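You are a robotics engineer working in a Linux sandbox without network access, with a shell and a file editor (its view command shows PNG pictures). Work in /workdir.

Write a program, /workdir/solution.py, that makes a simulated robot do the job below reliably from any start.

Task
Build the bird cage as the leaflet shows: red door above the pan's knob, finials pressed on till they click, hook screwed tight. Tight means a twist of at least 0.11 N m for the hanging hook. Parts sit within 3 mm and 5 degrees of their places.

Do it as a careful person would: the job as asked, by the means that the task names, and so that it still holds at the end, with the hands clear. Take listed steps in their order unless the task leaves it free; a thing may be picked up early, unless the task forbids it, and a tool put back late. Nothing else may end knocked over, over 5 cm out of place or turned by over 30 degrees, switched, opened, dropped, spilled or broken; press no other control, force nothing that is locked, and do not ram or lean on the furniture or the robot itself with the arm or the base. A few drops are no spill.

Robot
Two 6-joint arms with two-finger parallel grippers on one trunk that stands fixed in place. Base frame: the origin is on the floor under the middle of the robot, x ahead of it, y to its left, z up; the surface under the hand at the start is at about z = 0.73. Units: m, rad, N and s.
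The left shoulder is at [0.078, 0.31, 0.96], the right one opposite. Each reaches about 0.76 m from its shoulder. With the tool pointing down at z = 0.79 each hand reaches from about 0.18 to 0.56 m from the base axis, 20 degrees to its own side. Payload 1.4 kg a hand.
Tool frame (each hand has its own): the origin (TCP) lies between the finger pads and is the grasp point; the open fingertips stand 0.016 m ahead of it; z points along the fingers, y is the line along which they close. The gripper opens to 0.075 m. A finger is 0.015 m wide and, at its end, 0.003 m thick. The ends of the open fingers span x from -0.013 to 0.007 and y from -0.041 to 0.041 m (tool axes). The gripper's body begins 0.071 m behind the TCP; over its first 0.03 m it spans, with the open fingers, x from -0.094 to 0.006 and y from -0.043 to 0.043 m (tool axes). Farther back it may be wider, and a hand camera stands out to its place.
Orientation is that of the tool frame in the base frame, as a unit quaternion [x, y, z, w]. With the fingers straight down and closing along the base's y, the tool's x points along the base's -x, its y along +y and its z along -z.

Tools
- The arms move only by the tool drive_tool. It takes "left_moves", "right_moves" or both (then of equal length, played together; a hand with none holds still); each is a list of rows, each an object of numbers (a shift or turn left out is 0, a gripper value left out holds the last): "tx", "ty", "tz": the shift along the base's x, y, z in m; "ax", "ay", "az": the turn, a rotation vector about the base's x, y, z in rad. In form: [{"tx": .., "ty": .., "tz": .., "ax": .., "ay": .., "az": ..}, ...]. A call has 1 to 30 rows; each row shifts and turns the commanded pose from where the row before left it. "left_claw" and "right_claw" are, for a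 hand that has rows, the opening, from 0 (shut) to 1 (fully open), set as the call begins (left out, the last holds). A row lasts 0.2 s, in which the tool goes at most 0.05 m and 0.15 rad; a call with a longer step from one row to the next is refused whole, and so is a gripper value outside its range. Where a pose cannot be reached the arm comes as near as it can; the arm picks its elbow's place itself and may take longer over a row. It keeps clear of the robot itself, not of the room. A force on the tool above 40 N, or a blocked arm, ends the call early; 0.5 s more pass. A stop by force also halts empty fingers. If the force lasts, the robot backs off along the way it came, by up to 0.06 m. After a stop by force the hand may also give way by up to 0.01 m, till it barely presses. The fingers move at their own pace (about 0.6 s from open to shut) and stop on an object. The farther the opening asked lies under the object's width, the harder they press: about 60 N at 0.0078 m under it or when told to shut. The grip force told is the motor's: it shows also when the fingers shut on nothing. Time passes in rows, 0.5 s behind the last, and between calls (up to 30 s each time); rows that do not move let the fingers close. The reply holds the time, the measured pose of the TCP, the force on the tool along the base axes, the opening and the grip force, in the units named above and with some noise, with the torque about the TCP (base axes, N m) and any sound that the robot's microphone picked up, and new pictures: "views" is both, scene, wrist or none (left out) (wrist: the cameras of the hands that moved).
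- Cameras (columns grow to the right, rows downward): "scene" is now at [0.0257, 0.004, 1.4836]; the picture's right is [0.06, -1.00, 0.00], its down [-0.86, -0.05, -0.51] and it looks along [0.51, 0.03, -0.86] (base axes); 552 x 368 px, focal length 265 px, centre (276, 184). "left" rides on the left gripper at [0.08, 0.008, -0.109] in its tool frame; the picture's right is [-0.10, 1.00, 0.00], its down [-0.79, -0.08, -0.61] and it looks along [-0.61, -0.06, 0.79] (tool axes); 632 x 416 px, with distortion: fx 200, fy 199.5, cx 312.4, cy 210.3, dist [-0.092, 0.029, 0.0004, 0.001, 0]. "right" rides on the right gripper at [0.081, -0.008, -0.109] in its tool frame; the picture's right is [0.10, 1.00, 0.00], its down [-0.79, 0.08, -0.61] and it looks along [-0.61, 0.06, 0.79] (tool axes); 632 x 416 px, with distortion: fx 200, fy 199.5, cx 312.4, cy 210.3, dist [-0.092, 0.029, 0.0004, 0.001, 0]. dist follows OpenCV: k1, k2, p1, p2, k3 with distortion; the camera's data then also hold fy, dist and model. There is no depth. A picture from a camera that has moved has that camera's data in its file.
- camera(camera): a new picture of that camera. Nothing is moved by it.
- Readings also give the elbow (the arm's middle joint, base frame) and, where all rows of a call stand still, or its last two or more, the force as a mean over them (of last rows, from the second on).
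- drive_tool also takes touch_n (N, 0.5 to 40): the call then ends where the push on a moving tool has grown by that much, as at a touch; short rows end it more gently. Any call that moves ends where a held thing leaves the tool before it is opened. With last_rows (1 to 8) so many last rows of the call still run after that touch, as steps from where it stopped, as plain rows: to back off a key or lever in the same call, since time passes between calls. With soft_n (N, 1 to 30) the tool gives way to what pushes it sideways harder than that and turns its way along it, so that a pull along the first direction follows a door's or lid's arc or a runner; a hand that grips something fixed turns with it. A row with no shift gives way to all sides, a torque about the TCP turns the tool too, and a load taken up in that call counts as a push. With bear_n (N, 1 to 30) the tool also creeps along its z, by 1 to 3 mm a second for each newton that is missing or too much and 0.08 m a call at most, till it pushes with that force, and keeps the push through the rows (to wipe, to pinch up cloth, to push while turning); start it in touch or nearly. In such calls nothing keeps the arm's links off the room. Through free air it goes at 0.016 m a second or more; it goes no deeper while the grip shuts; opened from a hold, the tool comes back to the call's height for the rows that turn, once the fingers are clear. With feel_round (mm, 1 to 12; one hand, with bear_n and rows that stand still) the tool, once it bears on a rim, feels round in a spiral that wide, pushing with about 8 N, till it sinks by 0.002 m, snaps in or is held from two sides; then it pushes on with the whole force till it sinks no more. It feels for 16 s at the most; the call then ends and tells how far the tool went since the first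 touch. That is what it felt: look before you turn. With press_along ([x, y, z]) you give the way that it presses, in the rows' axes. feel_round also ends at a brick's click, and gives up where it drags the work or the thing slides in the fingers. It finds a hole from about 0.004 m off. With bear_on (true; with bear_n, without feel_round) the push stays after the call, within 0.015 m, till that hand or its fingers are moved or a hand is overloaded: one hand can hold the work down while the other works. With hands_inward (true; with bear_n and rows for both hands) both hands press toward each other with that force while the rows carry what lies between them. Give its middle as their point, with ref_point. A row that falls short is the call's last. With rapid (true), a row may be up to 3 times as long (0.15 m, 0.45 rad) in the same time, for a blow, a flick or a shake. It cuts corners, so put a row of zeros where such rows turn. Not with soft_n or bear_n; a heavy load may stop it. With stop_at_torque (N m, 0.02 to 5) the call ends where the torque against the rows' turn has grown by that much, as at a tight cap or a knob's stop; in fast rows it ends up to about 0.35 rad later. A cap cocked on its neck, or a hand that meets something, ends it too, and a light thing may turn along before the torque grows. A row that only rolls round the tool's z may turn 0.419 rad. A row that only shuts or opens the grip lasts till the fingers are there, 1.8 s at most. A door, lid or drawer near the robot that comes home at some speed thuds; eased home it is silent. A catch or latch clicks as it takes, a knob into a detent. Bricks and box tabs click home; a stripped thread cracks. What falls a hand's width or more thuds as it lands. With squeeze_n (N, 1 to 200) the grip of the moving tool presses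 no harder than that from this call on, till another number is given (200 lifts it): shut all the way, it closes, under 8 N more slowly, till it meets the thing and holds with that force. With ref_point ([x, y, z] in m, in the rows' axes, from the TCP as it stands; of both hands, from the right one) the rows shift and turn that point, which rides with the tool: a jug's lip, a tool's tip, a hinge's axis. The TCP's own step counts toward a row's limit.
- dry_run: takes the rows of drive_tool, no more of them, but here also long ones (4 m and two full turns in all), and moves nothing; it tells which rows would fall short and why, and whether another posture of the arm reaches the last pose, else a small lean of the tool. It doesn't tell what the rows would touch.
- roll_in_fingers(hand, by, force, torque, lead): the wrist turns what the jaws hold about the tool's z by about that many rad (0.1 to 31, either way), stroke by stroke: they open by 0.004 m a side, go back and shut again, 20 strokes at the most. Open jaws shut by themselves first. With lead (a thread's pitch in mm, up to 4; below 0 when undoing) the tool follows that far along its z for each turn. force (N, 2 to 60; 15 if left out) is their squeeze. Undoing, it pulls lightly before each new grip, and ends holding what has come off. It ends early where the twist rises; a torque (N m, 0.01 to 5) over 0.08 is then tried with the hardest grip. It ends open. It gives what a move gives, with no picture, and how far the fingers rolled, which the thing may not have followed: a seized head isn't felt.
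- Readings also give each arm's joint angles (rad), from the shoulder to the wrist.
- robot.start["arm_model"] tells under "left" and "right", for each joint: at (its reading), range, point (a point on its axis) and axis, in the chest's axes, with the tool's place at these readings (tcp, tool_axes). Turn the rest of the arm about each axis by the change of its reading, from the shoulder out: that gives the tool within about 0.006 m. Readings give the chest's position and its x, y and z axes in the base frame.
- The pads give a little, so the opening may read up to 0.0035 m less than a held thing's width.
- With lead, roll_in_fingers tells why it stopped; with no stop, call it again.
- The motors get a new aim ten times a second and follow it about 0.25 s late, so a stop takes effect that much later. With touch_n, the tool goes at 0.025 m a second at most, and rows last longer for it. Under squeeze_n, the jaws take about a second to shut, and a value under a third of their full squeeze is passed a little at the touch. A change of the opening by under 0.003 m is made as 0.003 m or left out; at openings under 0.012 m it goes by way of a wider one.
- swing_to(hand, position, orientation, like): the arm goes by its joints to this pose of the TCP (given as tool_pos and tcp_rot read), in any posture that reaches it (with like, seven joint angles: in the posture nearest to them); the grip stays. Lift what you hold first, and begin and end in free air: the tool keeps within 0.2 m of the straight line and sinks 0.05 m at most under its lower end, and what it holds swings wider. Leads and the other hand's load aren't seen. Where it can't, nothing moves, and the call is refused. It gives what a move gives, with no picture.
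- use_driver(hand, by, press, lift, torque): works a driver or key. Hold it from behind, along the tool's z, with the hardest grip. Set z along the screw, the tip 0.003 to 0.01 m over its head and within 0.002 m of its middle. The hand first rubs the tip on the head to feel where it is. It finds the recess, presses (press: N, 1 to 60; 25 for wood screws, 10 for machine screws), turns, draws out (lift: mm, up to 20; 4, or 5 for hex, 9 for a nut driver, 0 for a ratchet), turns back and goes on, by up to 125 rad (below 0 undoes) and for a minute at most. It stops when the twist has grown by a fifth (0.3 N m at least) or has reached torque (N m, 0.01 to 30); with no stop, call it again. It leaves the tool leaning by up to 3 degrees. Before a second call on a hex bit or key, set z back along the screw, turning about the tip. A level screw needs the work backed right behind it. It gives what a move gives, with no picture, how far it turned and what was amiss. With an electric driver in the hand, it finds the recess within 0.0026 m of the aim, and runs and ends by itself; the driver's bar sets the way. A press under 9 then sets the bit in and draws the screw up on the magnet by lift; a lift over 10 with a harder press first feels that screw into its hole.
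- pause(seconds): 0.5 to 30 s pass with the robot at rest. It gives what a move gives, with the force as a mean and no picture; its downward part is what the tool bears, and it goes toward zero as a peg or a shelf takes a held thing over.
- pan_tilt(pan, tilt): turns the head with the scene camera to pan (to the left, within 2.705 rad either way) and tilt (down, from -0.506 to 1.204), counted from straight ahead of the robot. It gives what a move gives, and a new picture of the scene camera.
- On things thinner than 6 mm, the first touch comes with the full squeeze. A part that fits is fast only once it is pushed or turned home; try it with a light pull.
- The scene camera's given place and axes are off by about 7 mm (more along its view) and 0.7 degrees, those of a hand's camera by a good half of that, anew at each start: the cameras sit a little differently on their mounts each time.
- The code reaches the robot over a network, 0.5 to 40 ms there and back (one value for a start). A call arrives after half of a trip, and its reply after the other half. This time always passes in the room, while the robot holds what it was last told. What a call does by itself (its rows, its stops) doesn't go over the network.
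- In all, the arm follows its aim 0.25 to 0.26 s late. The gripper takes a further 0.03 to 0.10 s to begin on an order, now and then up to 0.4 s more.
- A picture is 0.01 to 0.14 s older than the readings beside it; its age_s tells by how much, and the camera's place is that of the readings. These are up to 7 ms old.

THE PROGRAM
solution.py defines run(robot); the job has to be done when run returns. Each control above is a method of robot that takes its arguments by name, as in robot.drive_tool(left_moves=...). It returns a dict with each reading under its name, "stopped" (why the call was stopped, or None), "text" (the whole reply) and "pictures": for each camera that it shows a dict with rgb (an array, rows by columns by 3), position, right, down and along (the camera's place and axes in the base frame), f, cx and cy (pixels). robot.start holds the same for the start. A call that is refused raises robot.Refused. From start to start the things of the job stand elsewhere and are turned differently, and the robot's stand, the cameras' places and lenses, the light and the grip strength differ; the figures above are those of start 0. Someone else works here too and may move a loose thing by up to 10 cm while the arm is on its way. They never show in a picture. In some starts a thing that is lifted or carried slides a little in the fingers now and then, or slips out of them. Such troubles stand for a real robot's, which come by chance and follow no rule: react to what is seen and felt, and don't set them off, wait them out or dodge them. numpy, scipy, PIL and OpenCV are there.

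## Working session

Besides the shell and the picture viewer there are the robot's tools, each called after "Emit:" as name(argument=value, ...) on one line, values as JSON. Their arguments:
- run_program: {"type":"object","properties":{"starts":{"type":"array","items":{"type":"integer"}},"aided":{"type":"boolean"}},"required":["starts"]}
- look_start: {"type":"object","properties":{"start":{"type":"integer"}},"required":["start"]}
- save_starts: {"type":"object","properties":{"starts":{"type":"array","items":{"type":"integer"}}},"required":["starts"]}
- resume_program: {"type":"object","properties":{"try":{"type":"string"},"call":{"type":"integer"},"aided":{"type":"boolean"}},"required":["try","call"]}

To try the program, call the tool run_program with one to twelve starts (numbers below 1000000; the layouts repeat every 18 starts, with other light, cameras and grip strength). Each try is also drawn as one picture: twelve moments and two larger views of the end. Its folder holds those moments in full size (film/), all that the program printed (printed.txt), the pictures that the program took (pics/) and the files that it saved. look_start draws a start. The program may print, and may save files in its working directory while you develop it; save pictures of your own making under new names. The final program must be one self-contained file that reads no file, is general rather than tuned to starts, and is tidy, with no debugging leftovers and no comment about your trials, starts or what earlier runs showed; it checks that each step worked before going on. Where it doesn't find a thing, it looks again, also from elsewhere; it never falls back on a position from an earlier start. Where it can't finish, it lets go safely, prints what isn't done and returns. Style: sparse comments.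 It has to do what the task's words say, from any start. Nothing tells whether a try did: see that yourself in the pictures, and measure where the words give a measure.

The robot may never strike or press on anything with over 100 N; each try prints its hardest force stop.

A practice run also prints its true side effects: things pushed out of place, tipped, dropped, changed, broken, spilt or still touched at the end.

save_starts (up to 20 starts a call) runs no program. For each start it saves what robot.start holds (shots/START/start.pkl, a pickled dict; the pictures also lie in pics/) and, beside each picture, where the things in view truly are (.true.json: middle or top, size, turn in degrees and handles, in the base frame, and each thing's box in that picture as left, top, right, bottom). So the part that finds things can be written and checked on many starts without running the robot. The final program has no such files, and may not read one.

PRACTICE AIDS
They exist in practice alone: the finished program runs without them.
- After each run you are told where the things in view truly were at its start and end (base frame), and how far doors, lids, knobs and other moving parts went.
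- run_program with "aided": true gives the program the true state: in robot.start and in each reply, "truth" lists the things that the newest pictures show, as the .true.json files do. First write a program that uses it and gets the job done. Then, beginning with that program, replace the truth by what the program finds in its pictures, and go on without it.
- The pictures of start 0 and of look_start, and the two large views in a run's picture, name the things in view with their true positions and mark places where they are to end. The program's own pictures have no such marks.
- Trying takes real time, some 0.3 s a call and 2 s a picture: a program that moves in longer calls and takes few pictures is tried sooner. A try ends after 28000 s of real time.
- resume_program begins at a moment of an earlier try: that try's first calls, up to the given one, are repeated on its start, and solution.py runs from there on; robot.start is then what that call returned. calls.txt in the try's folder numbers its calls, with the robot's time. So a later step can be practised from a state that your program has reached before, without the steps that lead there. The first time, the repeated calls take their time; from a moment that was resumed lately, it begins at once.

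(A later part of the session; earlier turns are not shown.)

```bash
cd /workdir && sed -n 1,290p src/j_work.py
```

```text
# ---------------------------------------------------------------- looking, taking and placing

PARKED = {'left': np.array([0.2, -0.45, 1.55, 1.0, 0, 0]), 'right': np.array([0, -0.45, 1.55, 1.0, 0, 0])}
KIT = (ROOF, BASE, GRATE, PAN, BLOCK, RACK, REST, STRIP, CUP, CUP)
CAMERA_TILT = 37.7
TABLE_AREA = np.array([(0.18, -0.66), (0.78, 0.66)])


def fence(*blocks):
    return Kind('fence', box(0, 1, 0, 1, 0, 1, ANY), np.array(blocks) / MM, 1)


def extent(things):
    return bounds(np.concatenate([apply(t.pose, t.kind.points) for t in things]))


class Worker:
    def __init__(self, robot):
        self.rig = Rig(robot)
        self.world = self.rig.world
        self.hands = {side: Hand(self.rig, side) for side in ('left', 'right')}
        self.grips, self.patterns = make_grips(), {}

    def one(self, kind):
        return self.world.of_kind(kind)[0]

    def park(self, hand):
        if np.abs(hand.arm.q - PARKED[hand.side]).max() > 0.1:
            hand.go(PARKED[hand.side])

    def park_both(self):
        for hand in self.hands.values():
            with suppress(Trouble):
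                self.park(hand)
        for hand in self.hands.values():
            self.park(hand)

    def other(self, hand):
        return self.hands['left' if hand.side == 'right' else 'right']

    def free_hands(self):
        return [hand for hand in self.hands.values() if not hand.held]

    # ---- survey

    def pattern(self, kind):
        if kind not in self.patterns:
            self.patterns[kind] = Pattern([(kind, EYE)] + [(LONG if k is DOOR else k, M) for k, M, _ in CONTENTS.get(kind, ())])
        return self.patterns[kind]

    def missing(self):
        return [kind for k, kind in enumerate(KIT) if len(self.world.of_kind(kind)) <= KIT[:k].count(kind)]

    def discover(self, pic):
        """Adds the things of the kit that this picture shows clearly."""
        world, finder = self.world, Finder(self.world, pic)
        for kind in self.missing():
            low, high = TABLE_AREA.copy()
            if kind is CUP and len(world.of_kind(BASE, ROOF)) == 2:
                high[0] = extent(world.of_kind(BASE, ROOF))[1][0] + 0.02
            score, X = finder.find(self.pattern(kind), low, high, world.things)[:2]
            if score > 0.66:
                thing = world.add(kind, world.table, EYE, np.zeros(6))
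                self.locate(thing, X, pic)
                for member, M, sd in CONTENTS.get(kind, ()):
                    world.add(member, thing, M, sd)
        world.see(pic)
        self.tell_apart(pic)

    def support(self, pic, thing):
        """How much a picture speaks for a thing as it is now taken to be, by its edges and by a panel's coloured parts."""
        world, mesh = self.world, thing.kind.mesh
        o = world.outline(pic, 2, [thing])
        if not len(o.uv):
            return 0.0
        o.scan(3)
        votes = (o.agree(np.zeros(len(o.uv))) - 0.4).sum()
        if thing.kind in (SHORT, DOOR):
            P = apply(inv(world.camera_pose(pic)) @ thing.pose, mesh.quads[mesh.stuff != CANE].reshape(-1, 3))
            xy = np.clip(P[:, :2] / np.maximum(P[:, 2:], 0.01), -1.6, 1.6)
            xy = np.stack(np.meshgrid(*(np.arange(a, b, 1.5 / pic.f[0]) for a, b in zip(xy.min(0), xy.max(0)))), -1).reshape(-1, 2)
            _, body, stuff, _ = cast(xy, world.bodies(pic))
            shown = (body == world.things.index(thing)) & (stuff != CANE) & pic.inside(pic.bend(xy))
            votes += (likeness(tones(pic.sample(pic.bend(xy[shown]))), stuff[shown]) - 0.38).sum()
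        return votes

    def undecided(self):
        return [t for t in self.world.of_kind(BASE, SHORT, LONG, DOOR) if not (t.seated or t.in_hand)]

    def readings(self):
        """Every way to name the loose panels and to turn them and the base, with its votes, the likeliest first."""
        things = self.undecided()
        kinds = Counter(t.kind for t in things)
        found = [dict(zip(things, forms)) for forms in product(*(t.votes for t in things)) if Counter(k for k, _ in forms) == kinds]
        return sorted(((sum(t.votes[reading[t]] for t in things), reading) for reading in found), key=lambda f: -f[0])

    def tell_apart(self, pic):
        """Weighs which way the base and the panels face, and which panel is which."""
        for thing in self.undecided():
            kind, local = thing.kind, thing.local
            for form in [(BASE, 0), (BASE, 180)] if kind is BASE else [(SHORT, 0), (SHORT, 180), (LONG, 0), (DOOR, 0)]:
                thing.kind, thing.local = form[0], local @ pose(rz(form[1] - thing.turned))
                thing.votes[form] = thing.votes.get(form, 0) + self.support(pic, thing)
            thing.kind, thing.local = kind, local
        for thing, (kind, yaw) in self.readings()[0][1].items():
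            self.world.reframe(thing, pose(rz(yaw - thing.turned)))
            thing.kind, thing.turned = kind, yaw

    def make_sure(self, *kinds):
        """Looks at things from closer by until it is clear what they are and which way they face."""
        for slope, hand in product((35, 20, 55), self.free_hands()):
            (best, reading), *others = self.readings()
            things = [t for t in reading if t.kind in kinds]
            log('sure', [(t.kind.name, t.turned) for t in things], min([best - votes for votes, other in others if any(other[t] != reading[t] for t in things)], default=99))
            if all(best - votes > 40 for votes, other in others if any(other[t] != reading[t] for t in things)):
                return
            points = np.concatenate([apply(t.pose, QUARTERS * t.kind.high / 2 + t.kind.high / 2 * UP) for t in things])
            self.park(self.other(hand))
            if self.view(hand, points, 0.24, slope, things[0].pose[:3, 1]):
                hand.look()
                self.tell_apart(hand.picture)

    def view(self, hand, points, distance=0.24, slope=45, facing=None, postures=()):
        """Takes a hand's camera to where it sees these points, clear of some postures of the other arm. False if it cannot."""
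        world, mount, target = self.world, self.world.cameras[hand.side].local, np.mean(points, 0)
        heading = np.degrees(np.arctan2(*(target - hand.arm.chain.foot)[1::-1]))
        costs, eyes = [], []
        for swing, steeper, below, farther in product(range(-75, 76, 15), (-15, 0, 15), (12, 24), (0, 0.05, 0.11)):
            sight = rz(heading + swing) @ ry(slope + steeper) @ (1, 0, 0)
            R = rz(heading + swing) @ ry(slope + steeper + CAMERA_TILT - below - 90) @ DOWN
            askew = abs(swing) / 100 if facing is None else 3 * (1 - abs(sight @ facing)) + abs(swing) / 300
            costs.append(askew + abs(steeper) / 50 + farther * 8)
            eyes.append(pose(R, target - (distance + farther) * sight - R @ mount[:3, 3]) @ mount)
        Q, other = hand.arm.reach(np.array(eyes) @ inv(mount)), self.other(hand).arm
        order = [k for k in np.argsort(costs) if joint_room(Q[k]) > 0.08][:120]
        space = Space(world, hand.arm, OPEN_WIDTH, alone=True)
        for q in (other.q, *postures):
            space.avoid(other, q, other.width)
            order = [k for k, gap in zip(order, space.clearance(Q[order])) if gap >= 0.035] if order else []
        bodies = [(t.kind.mesh, t.pose) for t in world.things] + other.bodies()

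        def hidden(k):
            P = apply(inv(eyes[k]), points)
            return (cast(P[:, :2] / P[:, 2:], [(mesh, inv(eyes[k]) @ M) for mesh, M in bodies])[0] < P[:, 2] - 0.03).mean()

        for k in sorted(order[:25], key=lambda k: costs[k] + 3 * hidden(k))[:3]:
            if Space(world, hand.arm, OPEN_WIDTH).path(hand.arm.q, Q[k]):
                hand.go(Q[k], width=OPEN_WIDTH)
                return True
        return False

    def scene_picture(self, pan=0.0, tilt=1.05):
        return Picture('scene', self.rig.call('pan_tilt', pan=pan, tilt=tilt)['pictures']['scene'])

    def calibrate(self, hand):
        """Finds how a camera sits from the fingers, which stay sharp in the mean of pictures with different backgrounds."""
        pictures = []
        for pitch, roll in ((0, 0.7), (-0.2, -0.7), (0, 0)):
            hand.go(PARKED[hand.side] + (0, 0, 0, pitch, 0, roll), width=OPEN_WIDTH)
            pictures.append(self.rig.picture(hand.side))
        pictures[0].rgb = np.mean([pic.rgb for pic in pictures], 0)
        self.world.see(pictures[0])

    def survey(self):
        self.park_both()
        if not self.world.things:
            for hand in self.hands.values():
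                self.calibrate(hand)
        self.discover(self.scene_picture())
        for rounds, (x, y, azimuth, tilt) in enumerate(((0.34, 0.27, 5, 5), (0.34, 0.1, -30, 5), (0.3, 0.38, 15, 0), (0.44, 0.3, 0, 15))):
            if rounds > 1 and not self.missing():
                break
            for hand in self.hands.values():
                s = -hand.arm.chain.sign
                hand.travel(pose(rz(s * azimuth) @ ry(-tilt) @ DOWN, (x, s * y, TABLE_Z + (0.28 if s > 0 else 0.23))))
                hand.look()
                self.discover(hand.picture)
                if rounds:
                    self.park(hand)
            if self.missing():
                self.discover(self.scene_picture(0.35 * (-1) ** rounds, 0.95 + 0.05 * rounds))
        if self.missing():
            raise Trouble('not found: ' + ', '.join(kind.name for kind in self.missing()))
        self.set_fences()

    def set_fences(self):
        """Nothing is known of the room beyond the kit, so the arms keep within its outline."""
        low, high = extent(self.world.things)
        self.front = low[0] + 0.01
        right = min(low[1] - 0.03, -0.39)
        near, far = extent(self.world.of_kind(BASE, ROOF))
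        backs = (far[0], near[1], far[1]), (extent(self.world.of_kind(BASE, ROOF, STRIP))[1][0], near[1] - 0.08, near[1])
        self.world.fences = [
            fence((0, 1, -1, right, 0, 2)),
            fence((0, 1, high[1] + 0.04, 1, 0, TABLE_Z + 0.05), (0, 1, high[1] + 0.065, 1, 0, TABLE_Z + 0.17)),
            fence(*[(x + 0.02 + 0.3 * z, 1.2, a, b, 0, TABLE_Z + z + 0.06) for x, a, b in backs for z in np.arange(0, 0.3, 0.06)]),
            fence((high[0] + 0.15, 1.2, -1, 1, 0, 2))]

    # ---- taking and letting go

    def fetch(self, thing, targets, **options):
        """Takes a part so that it can go to one of the targets, if need be by way of the other hand or the table."""
        grips = self.grips[thing.kind]
        for moves_left in range(8, -1, -1):
            if thing.in_hand:
                break
            if not moves_left:
                raise Trouble(f'the {thing.kind.name} does not come to lie handy')
            if thing.kind in (CUP, FINIAL, HOOK) and tilt_of(thing.pose) > 45:
                self.stand_up(thing)
            elif choice := self.first_grip(thing, targets, **options):
                self.pick_up(thing, choice)
            else:
                self.make_handy(thing, self.grips_for(thing), targets, **options)
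        for _ in range(2):
            hand = self.hands[thing.parent.side]
            self.park(self.other(hand))
            if choice := choose([hand], thing, grips, [], targets, **options):
                return choice
            held = Choice(hand, hand.choice.as_held(thing), 0, None, 0)
            relay = choose_relay([held], choices(self.other(hand), thing, grips, [], targets, enough=99, **options), thing)
            if relay is None:
                break
            self.hand_on(thing, *relay)
        self.put_back(self.hands[thing.parent.side])
        raise Trouble(f'the grip on the {thing.kind.name} does not take it to its place')

    def grips_for(self, thing):
        fallen = thing.parent is self.world.table and (thing.kind is PERCH or thing.kind in FALLEN and tilt_of(thing.pose) > 45)
        return grips_across(thing.kind, roll_of(thing.pose)) if fallen else self.grips[thing.kind]

    def lifted(self, thing):
        return [thing.pose, moved(thing.pose, self.lift_height(thing) * UP)]

    def first_grip(self, thing, targets, **options):
        giver, taker = hands = sorted(self.hands.values(), key=lambda hand: np.linalg.norm(hand.arm.chain.foot - thing.pose[:3, 3]))
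        grips = self.grips_for(thing)
        choice = choose(hands, thing, grips, self.lifted(thing), targets, **options)
        if choice or thing.kind in (PAN, ROOF):
            return choice
        firsts = choices(giver, thing, grips, [], [(None, self.lifted(thing))], enough=99)
        relay = choose_relay(firsts, choices(taker, thing, self.grips[thing.kind], [], targets, enough=99, **options), thing)
        return relay and relay[0]

    def hand_on(self, thing, first, second, place):
        giver = first.hand
        log('relay', place[:3, 3] * 1000, yaw_of(place))
        giver.travel(place @ inv(thing.local))
        giver.look(thing)
        self.take(thing, second)
        giver.leave(first)
        self.park(giver)
        second.hand.look(thing)

    def put_back(self, hand):
        self.set_down(hand.held, hand.choice, *hand.held.home)

    def spots(self, thing, R, count):
        """Targets on the table at which a part has room when turned by R: a few for each heading, the best first."""
        world, found = self.world, []
        grid = apply(world.table.pose, list(product(np.arange(self.front, 0.53, 0.02), np.arange(-0.44, 0.45, 0.02), [0])))
        away = np.linalg.norm(grid - thing.pose[:3, 3], axis=1)
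        handy = (away < 0.28) & (cdist(grid[:, :2], [hand.arm.chain.foot[:2] for hand in self.hands.values()]).min(1) > 0.21)
        grid, away = grid[handy], away[handy]
        for yaw in range(0, 360, 30):
            X = pose(rz(yaw)) @ resting(thing.kind, R)
            P = (grid[:, None] + apply(X, thing.kind.points[::2])).reshape(-1, 3)
            room = np.minimum(gaps_to(P, world.things, thing), P[:, 0] + 0.03 - self.front)
            room = np.min([room] + [f.distance(P) for f in world.fences], 0).reshape(len(grid), -1).min(1)
            merit = np.where(room > 0.003, room - 0.1 * away, -np.inf)
            for _ in range(count):
                if np.isfinite(merit[k := merit.argmax()]):
                    found.append((merit[k], moved(X, grid[k])))
                    merit[np.linalg.norm(grid - grid[k], axis=1) < min(0.07, 0.01 + 1.5 * room[k])] = -np.inf
        return [(X, [X, moved(X, 0.045 * UP)]) for _, X in sorted(found, key=lambda f: -f[0])]

    def move_on_table(self, thing, choice):
        self.pick_up(thing, choice)
        self.set_down(thing, choice, self.world.table, inv(self.world.table.pose) @ choice.seat)
        if thing.kind in (CUP, FINIAL, HOOK, PERCH):
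            self.search(thing)

    def shift_on_table(self, thing, grips, targets, **options):
        """Sets a part down anew, so that a grip can take it to one of the targets. False if that cannot be done."""
        hands, flat = self.hands.values(), settled(thing.kind, thing.pose)[:3, :3]
        if thing.kind in (SHORT, LONG, DOOR) or (thing.kind is POST and tilt_of(thing.pose) < 45):
            return False
        for spot in self.spots(thing, flat, 10):
```

```bash
cd /workdir && sed -n 291,560p src/j_work.py
```

```text
            choice = choose(hands, thing, grips, self.lifted(thing), [spot], enough=5)
            if choice and choose(hands, thing, grips, spot[1], targets, enough=1, **options):
                self.move_on_table(thing, choice)
                return True
        return False

    def nudge(self, thing):
        """Pushes a part over the table with shut fingers, to where it is easier to take. False if no hand can."""
        world, hands, grips, found = self.world, self.free_hands(), self.grips_for(thing), []
        for poke, stroke, way in pushes(thing):
            P = [apply(X, thing.kind.points) for X in way]
            gaps = np.array([gaps_to(points, world.things, thing) for points in P])
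            if gaps.min() < min(gaps[0].min(), 0) - 0.001 or P[-1][:, 0].min() < min(self.front, P[0][:, 0].min() - 0.005):
                continue
            if push := choose(hands, thing, poke, way[:1], [(way[-1], [moved(way[0], t * stroke) for t in (1, 0.5)])], enough=8):
                grip = choose(hands, thing, grips, [], [(None, [way[-1], moved(way[-1], grips.lift * UP)])], enough=8)
                found.append(((grip.score if grip else -1) + 10 * gaps[-1].mean() + 0.3 * push.score, push, stroke))
        if not found:
            return False
        _, push, stroke = max(found, key=lambda f: f[0])
        log('nudge', round(_, 2), push.hand.side, stroke * 1000, round(push.score, 2))
        hand = push.hand
        self.park(self.other(hand))
        hand.travel(thing.pose @ moved(push.pose, 0.04 * push.away), width=0)
        for back in (0.02, 0):
            hand.look(thing)
            start = thing.pose @ moved(push.pose, back * push.away)
            hand.line(start, step=0.005, touch_n=5)
        hand.line(moved(start, stroke), step=0.005, touch_n=6)
        hand.line(moved(hand.pose, 0.04 * thing.pose[:3, :3] @ push.away - 0.004 * unit(stroke)), step=0.008)
        world.put(thing, world.table, inv(world.table.pose) @ push.seat, spread(10, 10, 10, 0, 0, 0))
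        self.search(thing)
        return True

    def make_handy(self, thing, grips, targets, **options):
        """For a part that no grip takes to its place. It is pushed only after the others of its kind have had their turn."""
        if not self.shift_on_table(thing, grips, targets, **options):
            thing.stuck += 1
            if thing.stuck == 1 or thing.parent is not self.world.table or not self.nudge(thing):
                raise Trouble(f'no grip takes the {thing.kind.name} to its place')

    def stand_up(self, thing):
        """Turns a part that has fallen over a quarter turn toward upright. Let go a little short of that, it tips into place."""
        kind, roll, inverted = thing.kind, roll_of(thing.pose), tilt_of(thing.pose) > 135
        spots = self.spots(thing, ry(105 if inverted else 15) @ rz(roll), 10)
        tasks = [(grips_across(kind, roll + turn), [(X @ at(0, 0, 0, turn), way @ at(0, 0, 0, turn)) for X, way in spots])
                 for turn in (range(0, 360, 30) if inverted else [0])]
        found = [c for grips, targets in tasks if (c := choose(self.hands.values(), thing, grips, self.lifted(thing), targets))]
        if not found:
            return self.make_handy(thing, *tasks[0])
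        self.move_on_table(thing, max(found, key=lambda c: c.score))

    def lift_height(self, thing):
        grips = self.grips[thing.kind]
        return max(grips.lift, grips.entry + 0.03) if thing.parent is self.one(BASE) else grips.lift

    def pick_up(self, thing, choice):
        log('fit', thing.kind.name, choice.hand.side, round(choice.score, 2), 'tilt %.0f' % (180 - tilt_of(choice.pose)), choice.frame[:3, 3] * 1000, yaw_of(choice.frame))
        hand, rise = choice.hand, self.lift_height(thing)
        clear = extent([thing])[0][2] + rise
        self.park(self.other(hand))
        self.take(thing, choice)
        hand.line(moved(hand.pose, rise * UP), step=0.008)
        hand.look(thing)
        if choice.has_slid(thing):
            if thing.kind.distance(apply(inv(thing.local), [(0, 0, 0.009)]))[0] > 0.001:
                self.put_back(hand)
                raise Trouble(f'the {thing.kind.name} has slid to the fingertips')
            hand.line(moved(hand.pose, max(clear - extent([thing])[0][2], 0) * UP), step=0.008)
            hand.look(thing)

    def take(self, thing, choice):
        hand, grips, world = choice.hand, choice.grips, self.world
        holder = [thing.parent] if thing.parent in world.things else []

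        def tool(back):
            return thing.pose @ moved(choice.pose, back * choice.away)

        hand.travel(tool(0.05), width=grips.opening)
        hand.look(*holder, thing)
        self.expect(thing)
        least = 0.5 * thing.fit if thing.points > 40 else 0.2
        hand.line(tool(0.02))
        hand.look(thing)
        self.expect(thing, least)
        hand.line(tool(0.012), tool(0), step=0.006)
        hand.shut(grips.squeeze)
        extra = hand.arm.width - grips.width
        if not max(-0.005, 0.001 - grips.width) < extra < (0.009 if thing.kind is BASE else 0.003):
            hand.leave(choice)
            thing.astray = not thing.in_hand
            raise Trouble(f'missed the {thing.kind.name}')
        if not thing.in_hand:
            thing.home = thing.parent, thing.local
        world.attach(thing, hand.arm)
        world.shake(thing, spread(0.6, 2, 0.4, 1.5, 0.7, 3 if grips.flat else 0.7), choice.frame)
        world.tie(thing, hand.arm, inv(choice.pose), spread(99, max(0.3, extra / MM), 99, 0.4, 99, 0.3 if grips.flat else 99), choice.frame)
        hand.held, hand.choice, hand.arm.load = thing, choice, thing.kind.mass * (thing.kind is not BASE)

    @staticmethod
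    def expect(thing, least=None):
        """Checks that the last picture showed a thing where it should be. A finial hardly shows in the hand's shadow."""
        log('expect', thing.kind.name, thing.points, '%.2f' % thing.fit)
        least = least or (0.3 if thing.sought or thing.points < 40 else 0.55 if thing.kind in (BASE, PAN, ROOF) else 0.38)
        if thing.points >= 15 and thing.fit < (0.1 if thing.kind is FINIAL else least) and not thing.in_hand:
            thing.astray = True
            raise Trouble(f'the {thing.kind.name} is not where it was')

    def set_down(self, thing, choice, parent, local):
        hand, place = choice.hand, parent.pose @ local
        hand.travel(moved(place, choice.grips.lift * UP) @ inv(thing.local))
        for x, y in ((0, 0), (0, 0), (1, 2), (-1, -2), (2, -1), (-2, 1)):
            hand.look(thing)
            place = parent.pose @ local @ at(x, y, 0)
            hand.line(*(moved(place, share * choice.grips.lift * UP) @ inv(thing.local) for share in (0.8, 0.15)), step=0.005, touch_n=5)
            hand.line(place @ inv(thing.local), step=0.004, force=-1.0 * UP)
            above = extent([thing])[0][2] - apply(place, thing.kind.points)[:, 2].min()
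            if above < 0.012 if parent is self.world.table else (thing.pose - place)[2, 3] < 0.007:
                return self.let_go(thing, choice, parent)
            hand.line(moved(place, 0.8 * choice.grips.lift * UP) @ inv(thing.local), step=0.008)
        raise Trouble(f'the {thing.kind.name} cannot be set down')

    def let_go(self, thing, choice, parent):
        choice.hand.line(choice.hand.pose)
        self.world.attach(thing, parent)
        self.world.shake(thing, spread(0.7, 0.7, 0.7, 0.7, 0.7, 0.7))
        choice.hand.leave(choice)

    # ---- after a trouble

    def notice_changes(self):
        """Someone else works here too: checks that the loose things still stand where they did."""
        pic = self.scene_picture()
        for thing in self.world.things:
            if thing.parent is self.world.table and (thing.kind not in CONTENTS or any(t.parent is thing for t in self.world.things)):
                agree = self.world.try_out(pic, thing, np.diag(spread(2, 2, 1, 0.2, 0.2, 1)))[1]
                if len(agree) > 1 and agree.mean() < 0.45:
                    log('changed?', thing.kind.name, len(agree), round(agree.mean(), 2))
                    self.find_shifted(thing, pic)

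    def search(self, thing):
        """Looks for a thing from the head and from the hands, and again from close by at whatever may be it."""
        lost_at, thing.astray = np.r_[thing.pose[:2, 3], TABLE_Z], True
        around_cage = sorted(apply(self.one(BASE).pose, [(0.17, 0, 0), (-0.17, 0, 0), (0, 0.15, 0), (0, -0.15, 0)]),
                             key=lambda site: np.linalg.norm(site - lost_at))
        for site, slope in [(None, 0), (lost_at, 65), (lost_at, 40)] + [(site, 60) for site in around_cage]:
            if self.find_again(thing, self.picture_of(site, 0.3, slope), lost_at, 0.28) and thing.astray:
                middle = apply(thing.pose, thing.kind.points).mean(0)
                self.find_again(thing, self.picture_of(middle, 0.2, 55), middle, 0.04)
            if not thing.astray:
                thing.sought = True
                return
        raise Trouble(f'the {thing.kind.name} is nowhere to be seen')

    def picture_of(self, site, distance, slope):
        """A picture of a place from the nearer hand that can see it, else one from the head."""
        for hand in [] if site is None else sorted(self.free_hands(), key=lambda h: np.linalg.norm(h.arm.chain.foot - site)):
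            self.park(self.other(hand))
            if self.view(hand, site + 0.03 * QUARTERS, distance, slope):
                hand.look()
                return hand.picture
        self.park_both()
        pic = self.scene_picture()
        self.world.see(pic)
        return pic

    def find_again(self, thing, pic, near, reach):
        """True if the picture shows the thing or something like it; it stays astray unless it is seen clearly."""
        if thing.parent.kind in CONTENTS:
            self.find_shifted(thing.parent, pic)
        if (thing.parent is not self.world.table and thing.points >= 15 and thing.fit > 0.45
                or self.fell_back(thing, pic) or thing.kind is BASE and self.find_shifted(thing, pic)):
            thing.astray = False
        return not thing.astray or thing.kind is not BASE and self.find_dropped(thing, pic, near, reach)

    def find_dropped(self, thing, pic, near, reach):
        world, kind = self.world, thing.kind
        finder, others = Finder(world, pic, dropped=True), [t for t in world.things if t is not thing]
        low, high = np.clip([near[:2] - reach, near[:2] + reach], *TABLE_AREA)
        rests = FALLEN.get(kind, [rz(0)])
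        if kind in (POST, PERCH):
            rests = [ry(lean) @ rests[0] for lean in (0, -12, 12)]
        found = [finder.find(Pattern([(kind, resting(kind, R))]), low, high, others) for R in rests]
        score, X = max(found, key=lambda f: f[0])[:2]
        log('find dropped', kind.name, pic.camera, *('%.2f %s t%.0f r%.0f |' % (f[0], f[1][:3, 3] * 1000, tilt_of(f[1]), roll_of(f[1])) for f in found if f[0]))
        if score < 0.55:
            return False
        flat = world.table.pose @ settled(kind, inv(world.table.pose) @ X)
        if room_for(apply(flat, kind.points), others, thing) > 0:
            self.locate(thing, flat, pic, 0.1 if tilt_of(flat) < 45 else 2)
        else:
            self.locate(thing, X, pic, 5)
        pixels = np.linalg.norm(kind.high - kind.low) * pic.f[0] / np.linalg.norm((X - world.camera_pose(pic))[:3, 3])
        if score > (0.66 if reach < 0.1 else 0.8) and pixels > 27:
            thing.astray = False
            world.see(pic)
        return True

    def find_shifted(self, thing, pic):
        """Looks for a thing that stands upright on the table, with all that it carries."""
        world, upright = self.world, shift(0, 0, -thing.kind.low[2])
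        members = [(thing.kind, upright)] + [(t.kind, upright @ inv(thing.pose) @ t.pose) for t in world.things if t is not thing and t.rides_on(thing)]
        place, yaws = thing.pose[:2, 3], yaw_of(thing.pose) + np.arange(-60, 61, 10)
        others = [t for t in world.things if not t.rides_on(thing)]
        score, X = Finder(world, pic).find(Pattern(members), place - 0.13, place + 0.13, others, yaws)[:2]
        log('find again', thing.kind.name, pic.camera, round(score, 2), None if X is None else (X[:3, 3] * 1000, yaw_of(X)))
        if score > 0.66:
            self.locate(thing, X, pic)
            world.see(pic)
        return score > 0.66

    def fell_back(self, thing, pic):
        """Whether a part that slipped out stands in its holder again."""
        holder, local = thing.home or (self.world.table, None)
        if holder.kind in (RACK, REST):
            return self.guess(pic, thing, holder, [local @ at(x, 0, 0) for x in range(-30, 31, 15)], spread(8, 1.5, 0.5, 2, 0.5, 1))
        return holder.kind in CONTENTS and self.guess(pic, thing, holder, [local], spread(2, 2, 0.5, 1, 1, 5))

    def guess(self, pic, thing, parent, places, sd, least=0.6):
        """Tries a thing at some places on a parent, and takes the best if the picture bears it out."""
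        world, before, found = self.world, (thing.parent, thing.local), []
        for place in places:
            thing.parent, thing.local = parent, place
            _, agree, step = world.try_out(pic, thing, np.diag(sd))
            found.append((agree.mean(), place @ twist(step)))
        share, local = max(found, key=lambda f: f[0])
        log('guess', thing.kind.name, pic.camera, round(share, 2), mmdeg(untwist(inv(places[0]) @ local)))
        if share < least:
            thing.parent, thing.local = before
            return False
        world.put(thing, parent, local, sd / 2)
        world.see(pic)
        return True

    def locate(self, thing, X, pic, wobble=0.1):
        """Puts a thing where a picture has shown it. 'wobble' tells how well its tilt is known, in degrees."""
        world, camera = self.world, self.world.cameras[pic.camera]
        world.put(thing, world.table, inv(world.table.pose) @ X, spread(0, 0, 0, 0, 0, 5 * wobble))
        world.shake(thing, spread(30, 30, 0.15 + wobble / 2, wobble, wobble, 6 * (thing.kind.turns > 0 or wobble > 1)), pose(X[:3, :3].T))
        world.tie(thing, camera, inv(camera.pose) @ X, spread(3, 3, 3, *[2 + 3 * wobble] * 3))

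    def draw_out(self, hand):
        """Lifts a held part straight up until it is clear of everything."""
        thing = hand.held
        P = apply(thing.pose, thing.kind.points)
        rise = next((h for h in np.arange(0, 0.2, 0.01) if room_for(P + h * UP, self.world.things, thing) > 0.012), 0.2)
        if rise:
            hand.line(moved(hand.pose, rise * UP), step=0.006)

    def recover(self):
        """Takes the hands out of the way and looks for whatever has gone astray."""
        for hand in self.hands.values():
            if hand.held and hand.held.kind not in (BASE, PAN):
                with suppress(Trouble):
                    self.draw_out(hand)
        self.park_both()
        for thing in [t for t in self.world.things if t.astray]:
            self.search(thing)
```

```bash
cd /workdir && sed -n 1,310p src/k_job.py
```

```text
# ---------------------------------------------------------------- the job

CORNERS = [(x, y) for y in (70, -70) for x in (90, -90)]
PAN_SEAT = at(0, -12.2, 8.2)
BOSS_TOP, STUD_TOP, PITCH = 46.8, 57.8, 1.0
TIGHT = 0.25
HEADINGS = np.array([pose(rz(a)) for a in range(0, 360, 5)])
SEATS = {
    GRATE: [at(0, 0, 38)],
    CUP: [at(40 * s, 0, 45) for s in SIGNS],
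    POST: [at(x, y, 14.2) for x, y in CORNERS],
    SHORT: [at(90 * s, 0, 45.8, 90 * s) for s in SIGNS],
    PERCH: [at(0, 28 * s, 137.1) for s in (1, -1)],
    LONG: [at(0, 70, 45.8)],
    DOOR: [at(0, -70, 45.8)],
    ROOF: [at(0, 0, 186.8)],
    FINIAL: [at(x, y, 195) for x, y in CORNERS],
    HOOK: [at(0, 0, 233.6)],
}


class WayIn:
    """How a part is led into its opening, one corner first. Sizes in mm, angles in degrees."""

    def __init__(self, corner, depth, lean=(0, 0), back=(0, 0), dip=2, above=5):
        self.corners = QUARTERS * np.r_[corner, 0] * MM
        self.lean, self.back = np.radians(np.r_[lean, 0]), np.r_[back, 0] * MM
        self.depth, self.dip, self.above = np.multiply((depth, dip, above), MM)

    def pose(self, corner, height, back, lean):
        """The part in the frame of its seat."""
        side = np.sign(corner)
        return pose(rot(lean * np.cross(UP, side * self.lean)), corner - back * side * self.back + (self.depth + height) * UP) @ shift(*-corner)


WAYS_IN = {
    GRATE: WayIn((76.2, 58.2), 7.8, (2.5, 3), (2, 2), 3),
    CUP: WayIn((11, 11), 9, (8.5, 8.5), (1.2, 1.2), 3),
    POST: WayIn((5.9, 5.9), 31.6, (9, 9), (2, 2), 2),
    SHORT: WayIn((63.5, 2.9), 139.7, (1.5, 10), (1, 1.5), 2),
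    LONG: WayIn((83.5, 2.9), 139.7, (1.2, 10), (1, 1.5), 2),
    DOOR: WayIn((83.5, 2.9), 139.7, (1.2, 10), (1, 1.5), 2),
    ROOF: WayIn((90, 70), 20.4),
    FINIAL: WayIn((1, 1), 12.2),
}


def level(M):
    return pose(rz(yaw_of(M)), M[:3, 3])


def pan_drawn(out, up=0):
    return at(0, -out, up) @ PAN_SEAT


class Job(Worker):
    onlooker = None

    # ---- base and pan

    def pickups(self):
        """For the parts that are taken from beside the standing cage: balls that cover the hand at each good grip."""
        found = []
        for thing in self.world.of_kind(PERCH, ROOF):
            grips = self.grips[thing.kind]
            balls, sources = hand_balls(grips.opening), [(None, [thing.pose, moved(thing.pose, grips.lift * UP)])]
            tools = [[thing.pose @ moved(c.pose, d * c.away) for d in (0, 0.05)]
                     for hand in self.hands.values() for c in choices(hand, thing, grips, [], sources, enough=8)]
            if tools:
                found.append((np.array([[apply(T, balls[:, :3]) for T in pair] for pair in tools]), balls[:, 3]))
        return found

    def panel_heading(self):
        """1 or -1: which way along a short panel the left hand points when it takes it from the rack."""
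        panel = self.one(SHORT).pose
        return np.sign(panel[:3, 0] @ (panel[:3, 3] - self.hands['left'].arm.chain.foot))

    def ease_of_work(self, B, pickups):
        """Roughly how far the joints stay from their limits, and the hands from the cage, while it is built at B."""
        left, right = (self.hands[side].arm for side in ('left', 'right'))
        toward = self.grips[SHORT].frames[:, 0, 0] * self.panel_heading()

        def rooms(arm, kind, seats, G):
            T = np.array([B @ seat @ G for seat in seats])
            return np.minimum(*(joint_room(arm.reach(moved(T, h * UP))) for h in (0, self.grips[kind].entry + 0.025)))

        def room(arm, kind, seats, usable=...):
            return rooms(arm, kind, seats, self.grips[kind].poses[usable]).max()

        found = [room(left, POST, [seat]) for seat in SEATS[POST]] + [room(left, k, SEATS[k]) for k in (LONG, DOOR)]
        found += [room(right, FINIAL, [seat]) for seat in SEATS[FINIAL]] + [room(right, ROOF, SEATS[ROOF])]
        found += [max(min(room(left, SHORT, [a], toward > 0), room(right, SHORT, [b], toward < 0)) for a, b in (SEATS[SHORT], SEATS[SHORT][::-1]))]
        swings = [rooms(arm, HOOK, SEATS[HOOK][0] @ HEADINGS[::2], self.grips[HOOK].poses[:3]) for arm in (right, left)]
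        found += [0.15 + max(np.minimum(swing, np.roll(swing, span, 0)).max() for swing in swings[:hands]) for hands, span in ((1, 8), (2, 13))]
        for P, radii in pickups:
            gaps = CAGE.distance(apply(inv(B), P.reshape(-1, 3))).reshape(P.shape[:-1]) - radii
            found.append(0.1 + 30 * min(gaps.min((1, 2)).max(), 0.02))
        return min(found) + 0.3 * np.mean(np.minimum(found, 0.4))

    def panel_score(self, B):
        """Score of the worst grip that the panels would need with the base at B and the posts in it."""
        base, posts = self.one(BASE), self.world.of_kind(POST)
        left, right = self.hands.values()
        kept = [(t, t.parent, t.local) for t in [base] + posts]
        base.parent, base.local = None, B
        for post, seat in zip(posts, SEATS[POST]):
            post.parent, post.local = base, seat

        def score(kind, seat):
            panel, grips, targets = self.one(kind), self.grips[kind], self.targets(kind, seat, B)
            direct = choose([left], panel, grips, [panel.pose, moved(panel.pose, grips.lift * UP)], targets, enough=8)
            if direct and direct.score > 0.05:
                return direct.score
            relayed = choose([right], panel, grips, [], targets, enough=8)
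            return max(direct.score if direct else -1, relayed.score - 0.05 if relayed else -1)

        worst = min(score(kind, seat) for kind in (SHORT, LONG, DOOR) for seat in SEATS[kind])
        for thing, parent, local in kept:
            thing.parent, thing.local = parent, local
        return worst

    def slide_base(self, route):
        """Grips a wall of the base and slides it over the table, as far along a route as one grip allows."""
        base, world = self.one(BASE), self.world
        for count in range(len(route), 0, -1):
            if choice := choose(self.free_hands(), base, self.grips[BASE], [base.pose], [(None, route[:count][::-1])]):
                break
        else:
            raise Trouble('no hand can slide the base')
        hand = choice.hand
        self.park(self.other(hand))
        self.take(base, choice)
        try:
            for X in route[:count] + route[count - 1:count]:
                hand.line(X @ inv(level(base.pose)) @ hand.aimed, step=0.008, force=0 * UP)
                world.shake(base, spread(1, 1, 0.5, 0.7, 0.7, 1.5), choice.frame)
                world.tie(base, world.table, inv(world.table.pose) @ level(base.pose), spread(99, 99, 99, 0.2, 0.2, 99))
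                hand.look(base)
                log('slid', mmdeg(untwist(inv(X) @ base.pose)), hand.force)
                if np.linalg.norm((hand.aimed - hand.pose)[:3, 3]) > 0.03:
                    raise Trouble('the base is stuck')
        finally:
            hand.line(hand.pose, force=0 * UP)
            place = level(inv(world.table.pose) @ base.pose)
            world.put(base, world.table, moved(place, -place[2, 3] * UP), spread(3, 3, 0.2, 0.1, 0.1, 2))
            hand.leave(choice)
        hand.look(*(t for t in world.things if t.rides_on(base)))
        self.expect(base)

    def pan_has_way(self, B, floor):
        """Whether the pan could be slid into a base that stands at B."""
        poses = np.array([B @ pan_drawn(out) for out in (34, 95, 158)])
        reach = max(joint_room(hand.arm.reach(poses[:, None] @ self.grips[PAN].poses)).min(0).max() for hand in self.hands.values())
        return reach > 0.12 and floor.room(np.concatenate([apply(X, PAN.points) for X in poses])) > 0.006

    def turn_base(self):
        """Makes the base's slot face free table."""
        base = self.one(BASE)
        for _ in range(5):
            lane, floor = Floor(self.world, base, self.front, [self.one(PAN)]), Floor(self.world, base, self.front)
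            if abs(wrap(yaw_of(base.pose) + 90)) < 20 and self.pan_has_way(base.pose, lane):
                return
            nodes = (node for _, node in floor.explore() if floor.nodes[node, 3] == 270 and self.pan_has_way(floor.pose(node), lane))
            node = next(nodes, None)
            if node is None:
                break
            self.slide_base(floor.route(node))
        raise Trouble('there is no room to slide the pan in')

    def bring_base_near(self):
        """Slides the base to where both hands can work on it. If the grate lies in the way, one hand takes it early."""
        self.make_sure(SHORT)
        base, grate, pickups = self.one(BASE), self.one(GRATE), self.pickups()

        @cache
        def rough(x, y, yaw):
            return self.ease_of_work(pose(rz(yaw), (x, y, TABLE_Z)), pickups)

        @cache
        def ease(x, y, yaw):
            return rough(x, y, yaw) + min(self.panel_score(pose(rz(yaw), (x, y, TABLE_Z))) - 0.1, 0)

        def best(*ignored):
            floor, found = Floor(self.world, base, self.front, ignored), (-9, 0)
            places = [(2e-5 * effort, node, tuple(floor.nodes[node, [0, 1, 3]])) for effort, node in floor.explore()]
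            places = [(rough(*p) - cost, cost, node, p) for cost, node, p in places if p[0] < 0.48 and abs(p[1]) < 0.13 and abs(p[2] - 270) < 20]
            for bound, cost, node, place in sorted(places, reverse=True)[:120]:
                if bound > found[0]:
                    found = max(found, (ease(*place) - cost, node))
            return *found, floor

        for _ in range(5):
            (gain, node, floor), (more, other, wider) = best(), best(grate)
            now = ease(*base.pose[:2, 3], yaw_of(base.pose))
            log('work pose', floor.nodes[node] * 1000, round(gain, 2), round(more, 2), round(now, 2))
            if more > gain + 0.08 and gain < 0.4:
                self.park(self.fetch(grate, self.targets(GRATE, SEATS[GRATE][0], wider.pose(other))).hand)
            elif gain > now + 0.06:
                self.slide_base(floor.route(node))
            else:
                break
        if ease(*base.pose[:2, 3], yaw_of(base.pose)) < -0.3:
            raise Trouble('the base cannot be brought within reach')

    def fit_pan(self):
        base, pan = self.one(BASE), self.one(PAN)
        if not pan.in_hand:
            self.make_sure(BASE)
            self.turn_base()
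        choice = self.fetch(pan, [(PAN_SEAT, [base.pose @ pan_drawn(*p) for p in ((34, 1), (95, 2), (158, 2), (158, 30))])])
        hand, aside = choice.hand, 0.0

        def tool(out, up):
            return base.pose @ shift(aside, 0, 0) @ pan_drawn(out, up) @ inv(pan.local)

        def goes_in(out, up):
            """The base slides under a few newtons, so a pan that catches shows only by lagging behind."""
            hand.line(tool(out, up), step=0.005, touch_n=6, trust=0)
            lag = (tool(out, up) - hand.pose)[:3, 3] @ base.pose[:3, 1]
            if lag > 0.005:
                self.world.shake(base, spread(1, 10, 0, 0, 0, 1))
            hand.look(pan, base)
            log('pan off', mmdeg(self.off_seat(pan, pan_drawn(out))), 'lag %.1f' % (lag * 1000), base.fit)
            return self.off_seat(pan, pan_drawn(out))[1] > -0.007

        hand.travel(tool(158, 30))
        for up in (1.8, 3.3, 0.3, 1.8, -1.5, 5):
            hand.look(pan, base)
            self.expect(base)
            for out in (154, 150, 147, 144):
                hand.line(tool(out, up), trust=0.7)
                hand.look(pan, base)
                log('nose', (apply(inv(base.pose) @ pan.pose, [(-.074, .069, 0), (.074, .069, 0)]) * 1000 - (0, 0, 8.2)).ravel())
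            if all(goes_in(*stage) for stage in ((126, up), (98, 1.5), (66, 1), (34, 1))):
                self.let_go(pan, choice, base)
                return hand.look(base, pan)
            # the corner that catches turns the base, which shows on which side it was
            aside = np.clip(aside + np.clip(0.06 * self.off_seat(pan, PAN_SEAT)[5], -0.002, 0.002), -0.005, 0.005)
            hand.line(tool(158, 2), step=0.006)
            hand.doubt_grip(2)
        raise Trouble('the pan does not go into its slot')

    def push_pan(self):
        """Pushes the pan home by its knob with shut fingers."""
        base, pan, world = self.one(BASE), self.one(PAN), self.world
        poke = Grips(PAN, [((0, -106, 10), range(0, 360, 15))], (0, 15, 30, 45), 15, 6, 0, 0, 0, gap=0)
        choice = choose(self.free_hands(), pan, poke, [pan.pose], [(None, [base.pose @ pan_drawn(-10)])])
        if choice is None:
            raise Trouble("no hand reaches the pan's knob")
        hand = choice.hand
        self.park(self.other(hand))
        hand.travel(pan.pose @ moved(choice.pose, 0.04 * choice.away), width=0)
        hand.look(base, pan)
        hand.line(pan.pose @ choice.pose, step=0.008)
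        gap = PAN.distance(apply(inv(pan.pose) @ hand.pose, hand_balls(0)[:, :3])).min()
        inward = base.pose[:3, 1]
        hand.line(moved(hand.pose, (gap - self.off_seat(pan, PAN_SEAT)[1] + 0.004) * inward), step=0.004, touch_n=6)
        world.shake(base, spread(2, 3, 0, 0, 0, 1))
        world.put(pan, base, PAN_SEAT, spread(1, 4, 0.3, 0.2, 0.2, 0.7))
        hand.line(moved(hand.pose, -0.01 * inward), moved(hand.pose, 0.05 * UP - 0.025 * inward))
        hand.look(base, pan)
        self.expect(base)
        if pan.fit < 0.5:
            self.guess(hand.picture, pan, base, [pan_drawn(out) for out in range(0, 45, 8)], spread(1, 4, 0.3, 0.2, 0.2, 0.7))
        log('pan off', mmdeg(self.off_seat(pan, PAN_SEAT)), mmdeg(world.doubt(pan, base)))
        if pan.fit < 0.3 or self.off_seat(pan, PAN_SEAT)[1] < -0.002:
            raise Trouble('the pan is not home')
        pan.seated = base.seated = True

    # ---- parts that go in from above

    def off_seat(self, thing, seat):
        """Shift and turn of a part from its seat, in the axes of the base."""
        M = inv(self.one(BASE).pose) @ thing.pose
        return np.r_[M[:3, 3] - seat[:3, 3], rotvec(M[:3, :3] @ seat[:3, :3].T)]

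    def look(self, hand, thing):
        for eye in (hand, self.onlooker):
            if eye:
                eye.look(self.one(BASE), thing)

    @staticmethod
    def targets(kind, seat, B):
        depth = WAYS_IN[kind].depth
        return [(seat @ turn, [moved(B @ seat @ turn, h * UP) for h in (depth / 30, depth / 2, depth + 0.03)]) for turn in kind.symmetries()]

    def fit(self, thing, seat):
        base, way = self.one(BASE), WAYS_IN[thing.kind]
        targets = self.targets(thing.kind, seat, base.pose)

        def tool(height):
            return base.pose @ shift(0, 0, height) @ seat @ inv(thing.local)

        for _ in range(3):
            self.onlooker = None
            choice = self.fetch(thing, targets, push=30 * (thing.kind is FINIAL))
            hand, seat = choice.hand, choice.seat
            hand.travel(tool(way.depth + 0.03))
            self.look(hand, thing)
            if thing.kind in (SHORT, LONG, DOOR):
                self.call_onlooker(thing, choice)
            if not choice.has_slid(thing):
                break
        checkpoint(self, 'hover')
        for corner in (self.corners(thing, choice) * 6)[:6]:
            for near in (0.003, min(0.6 * way.depth, 0.012)) * self.lean_in(thing, choice, corner):
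                hand.line(tool(0), step=0.005, force=-1.0 * UP, touch_n=5)
                self.look(hand, thing)
```

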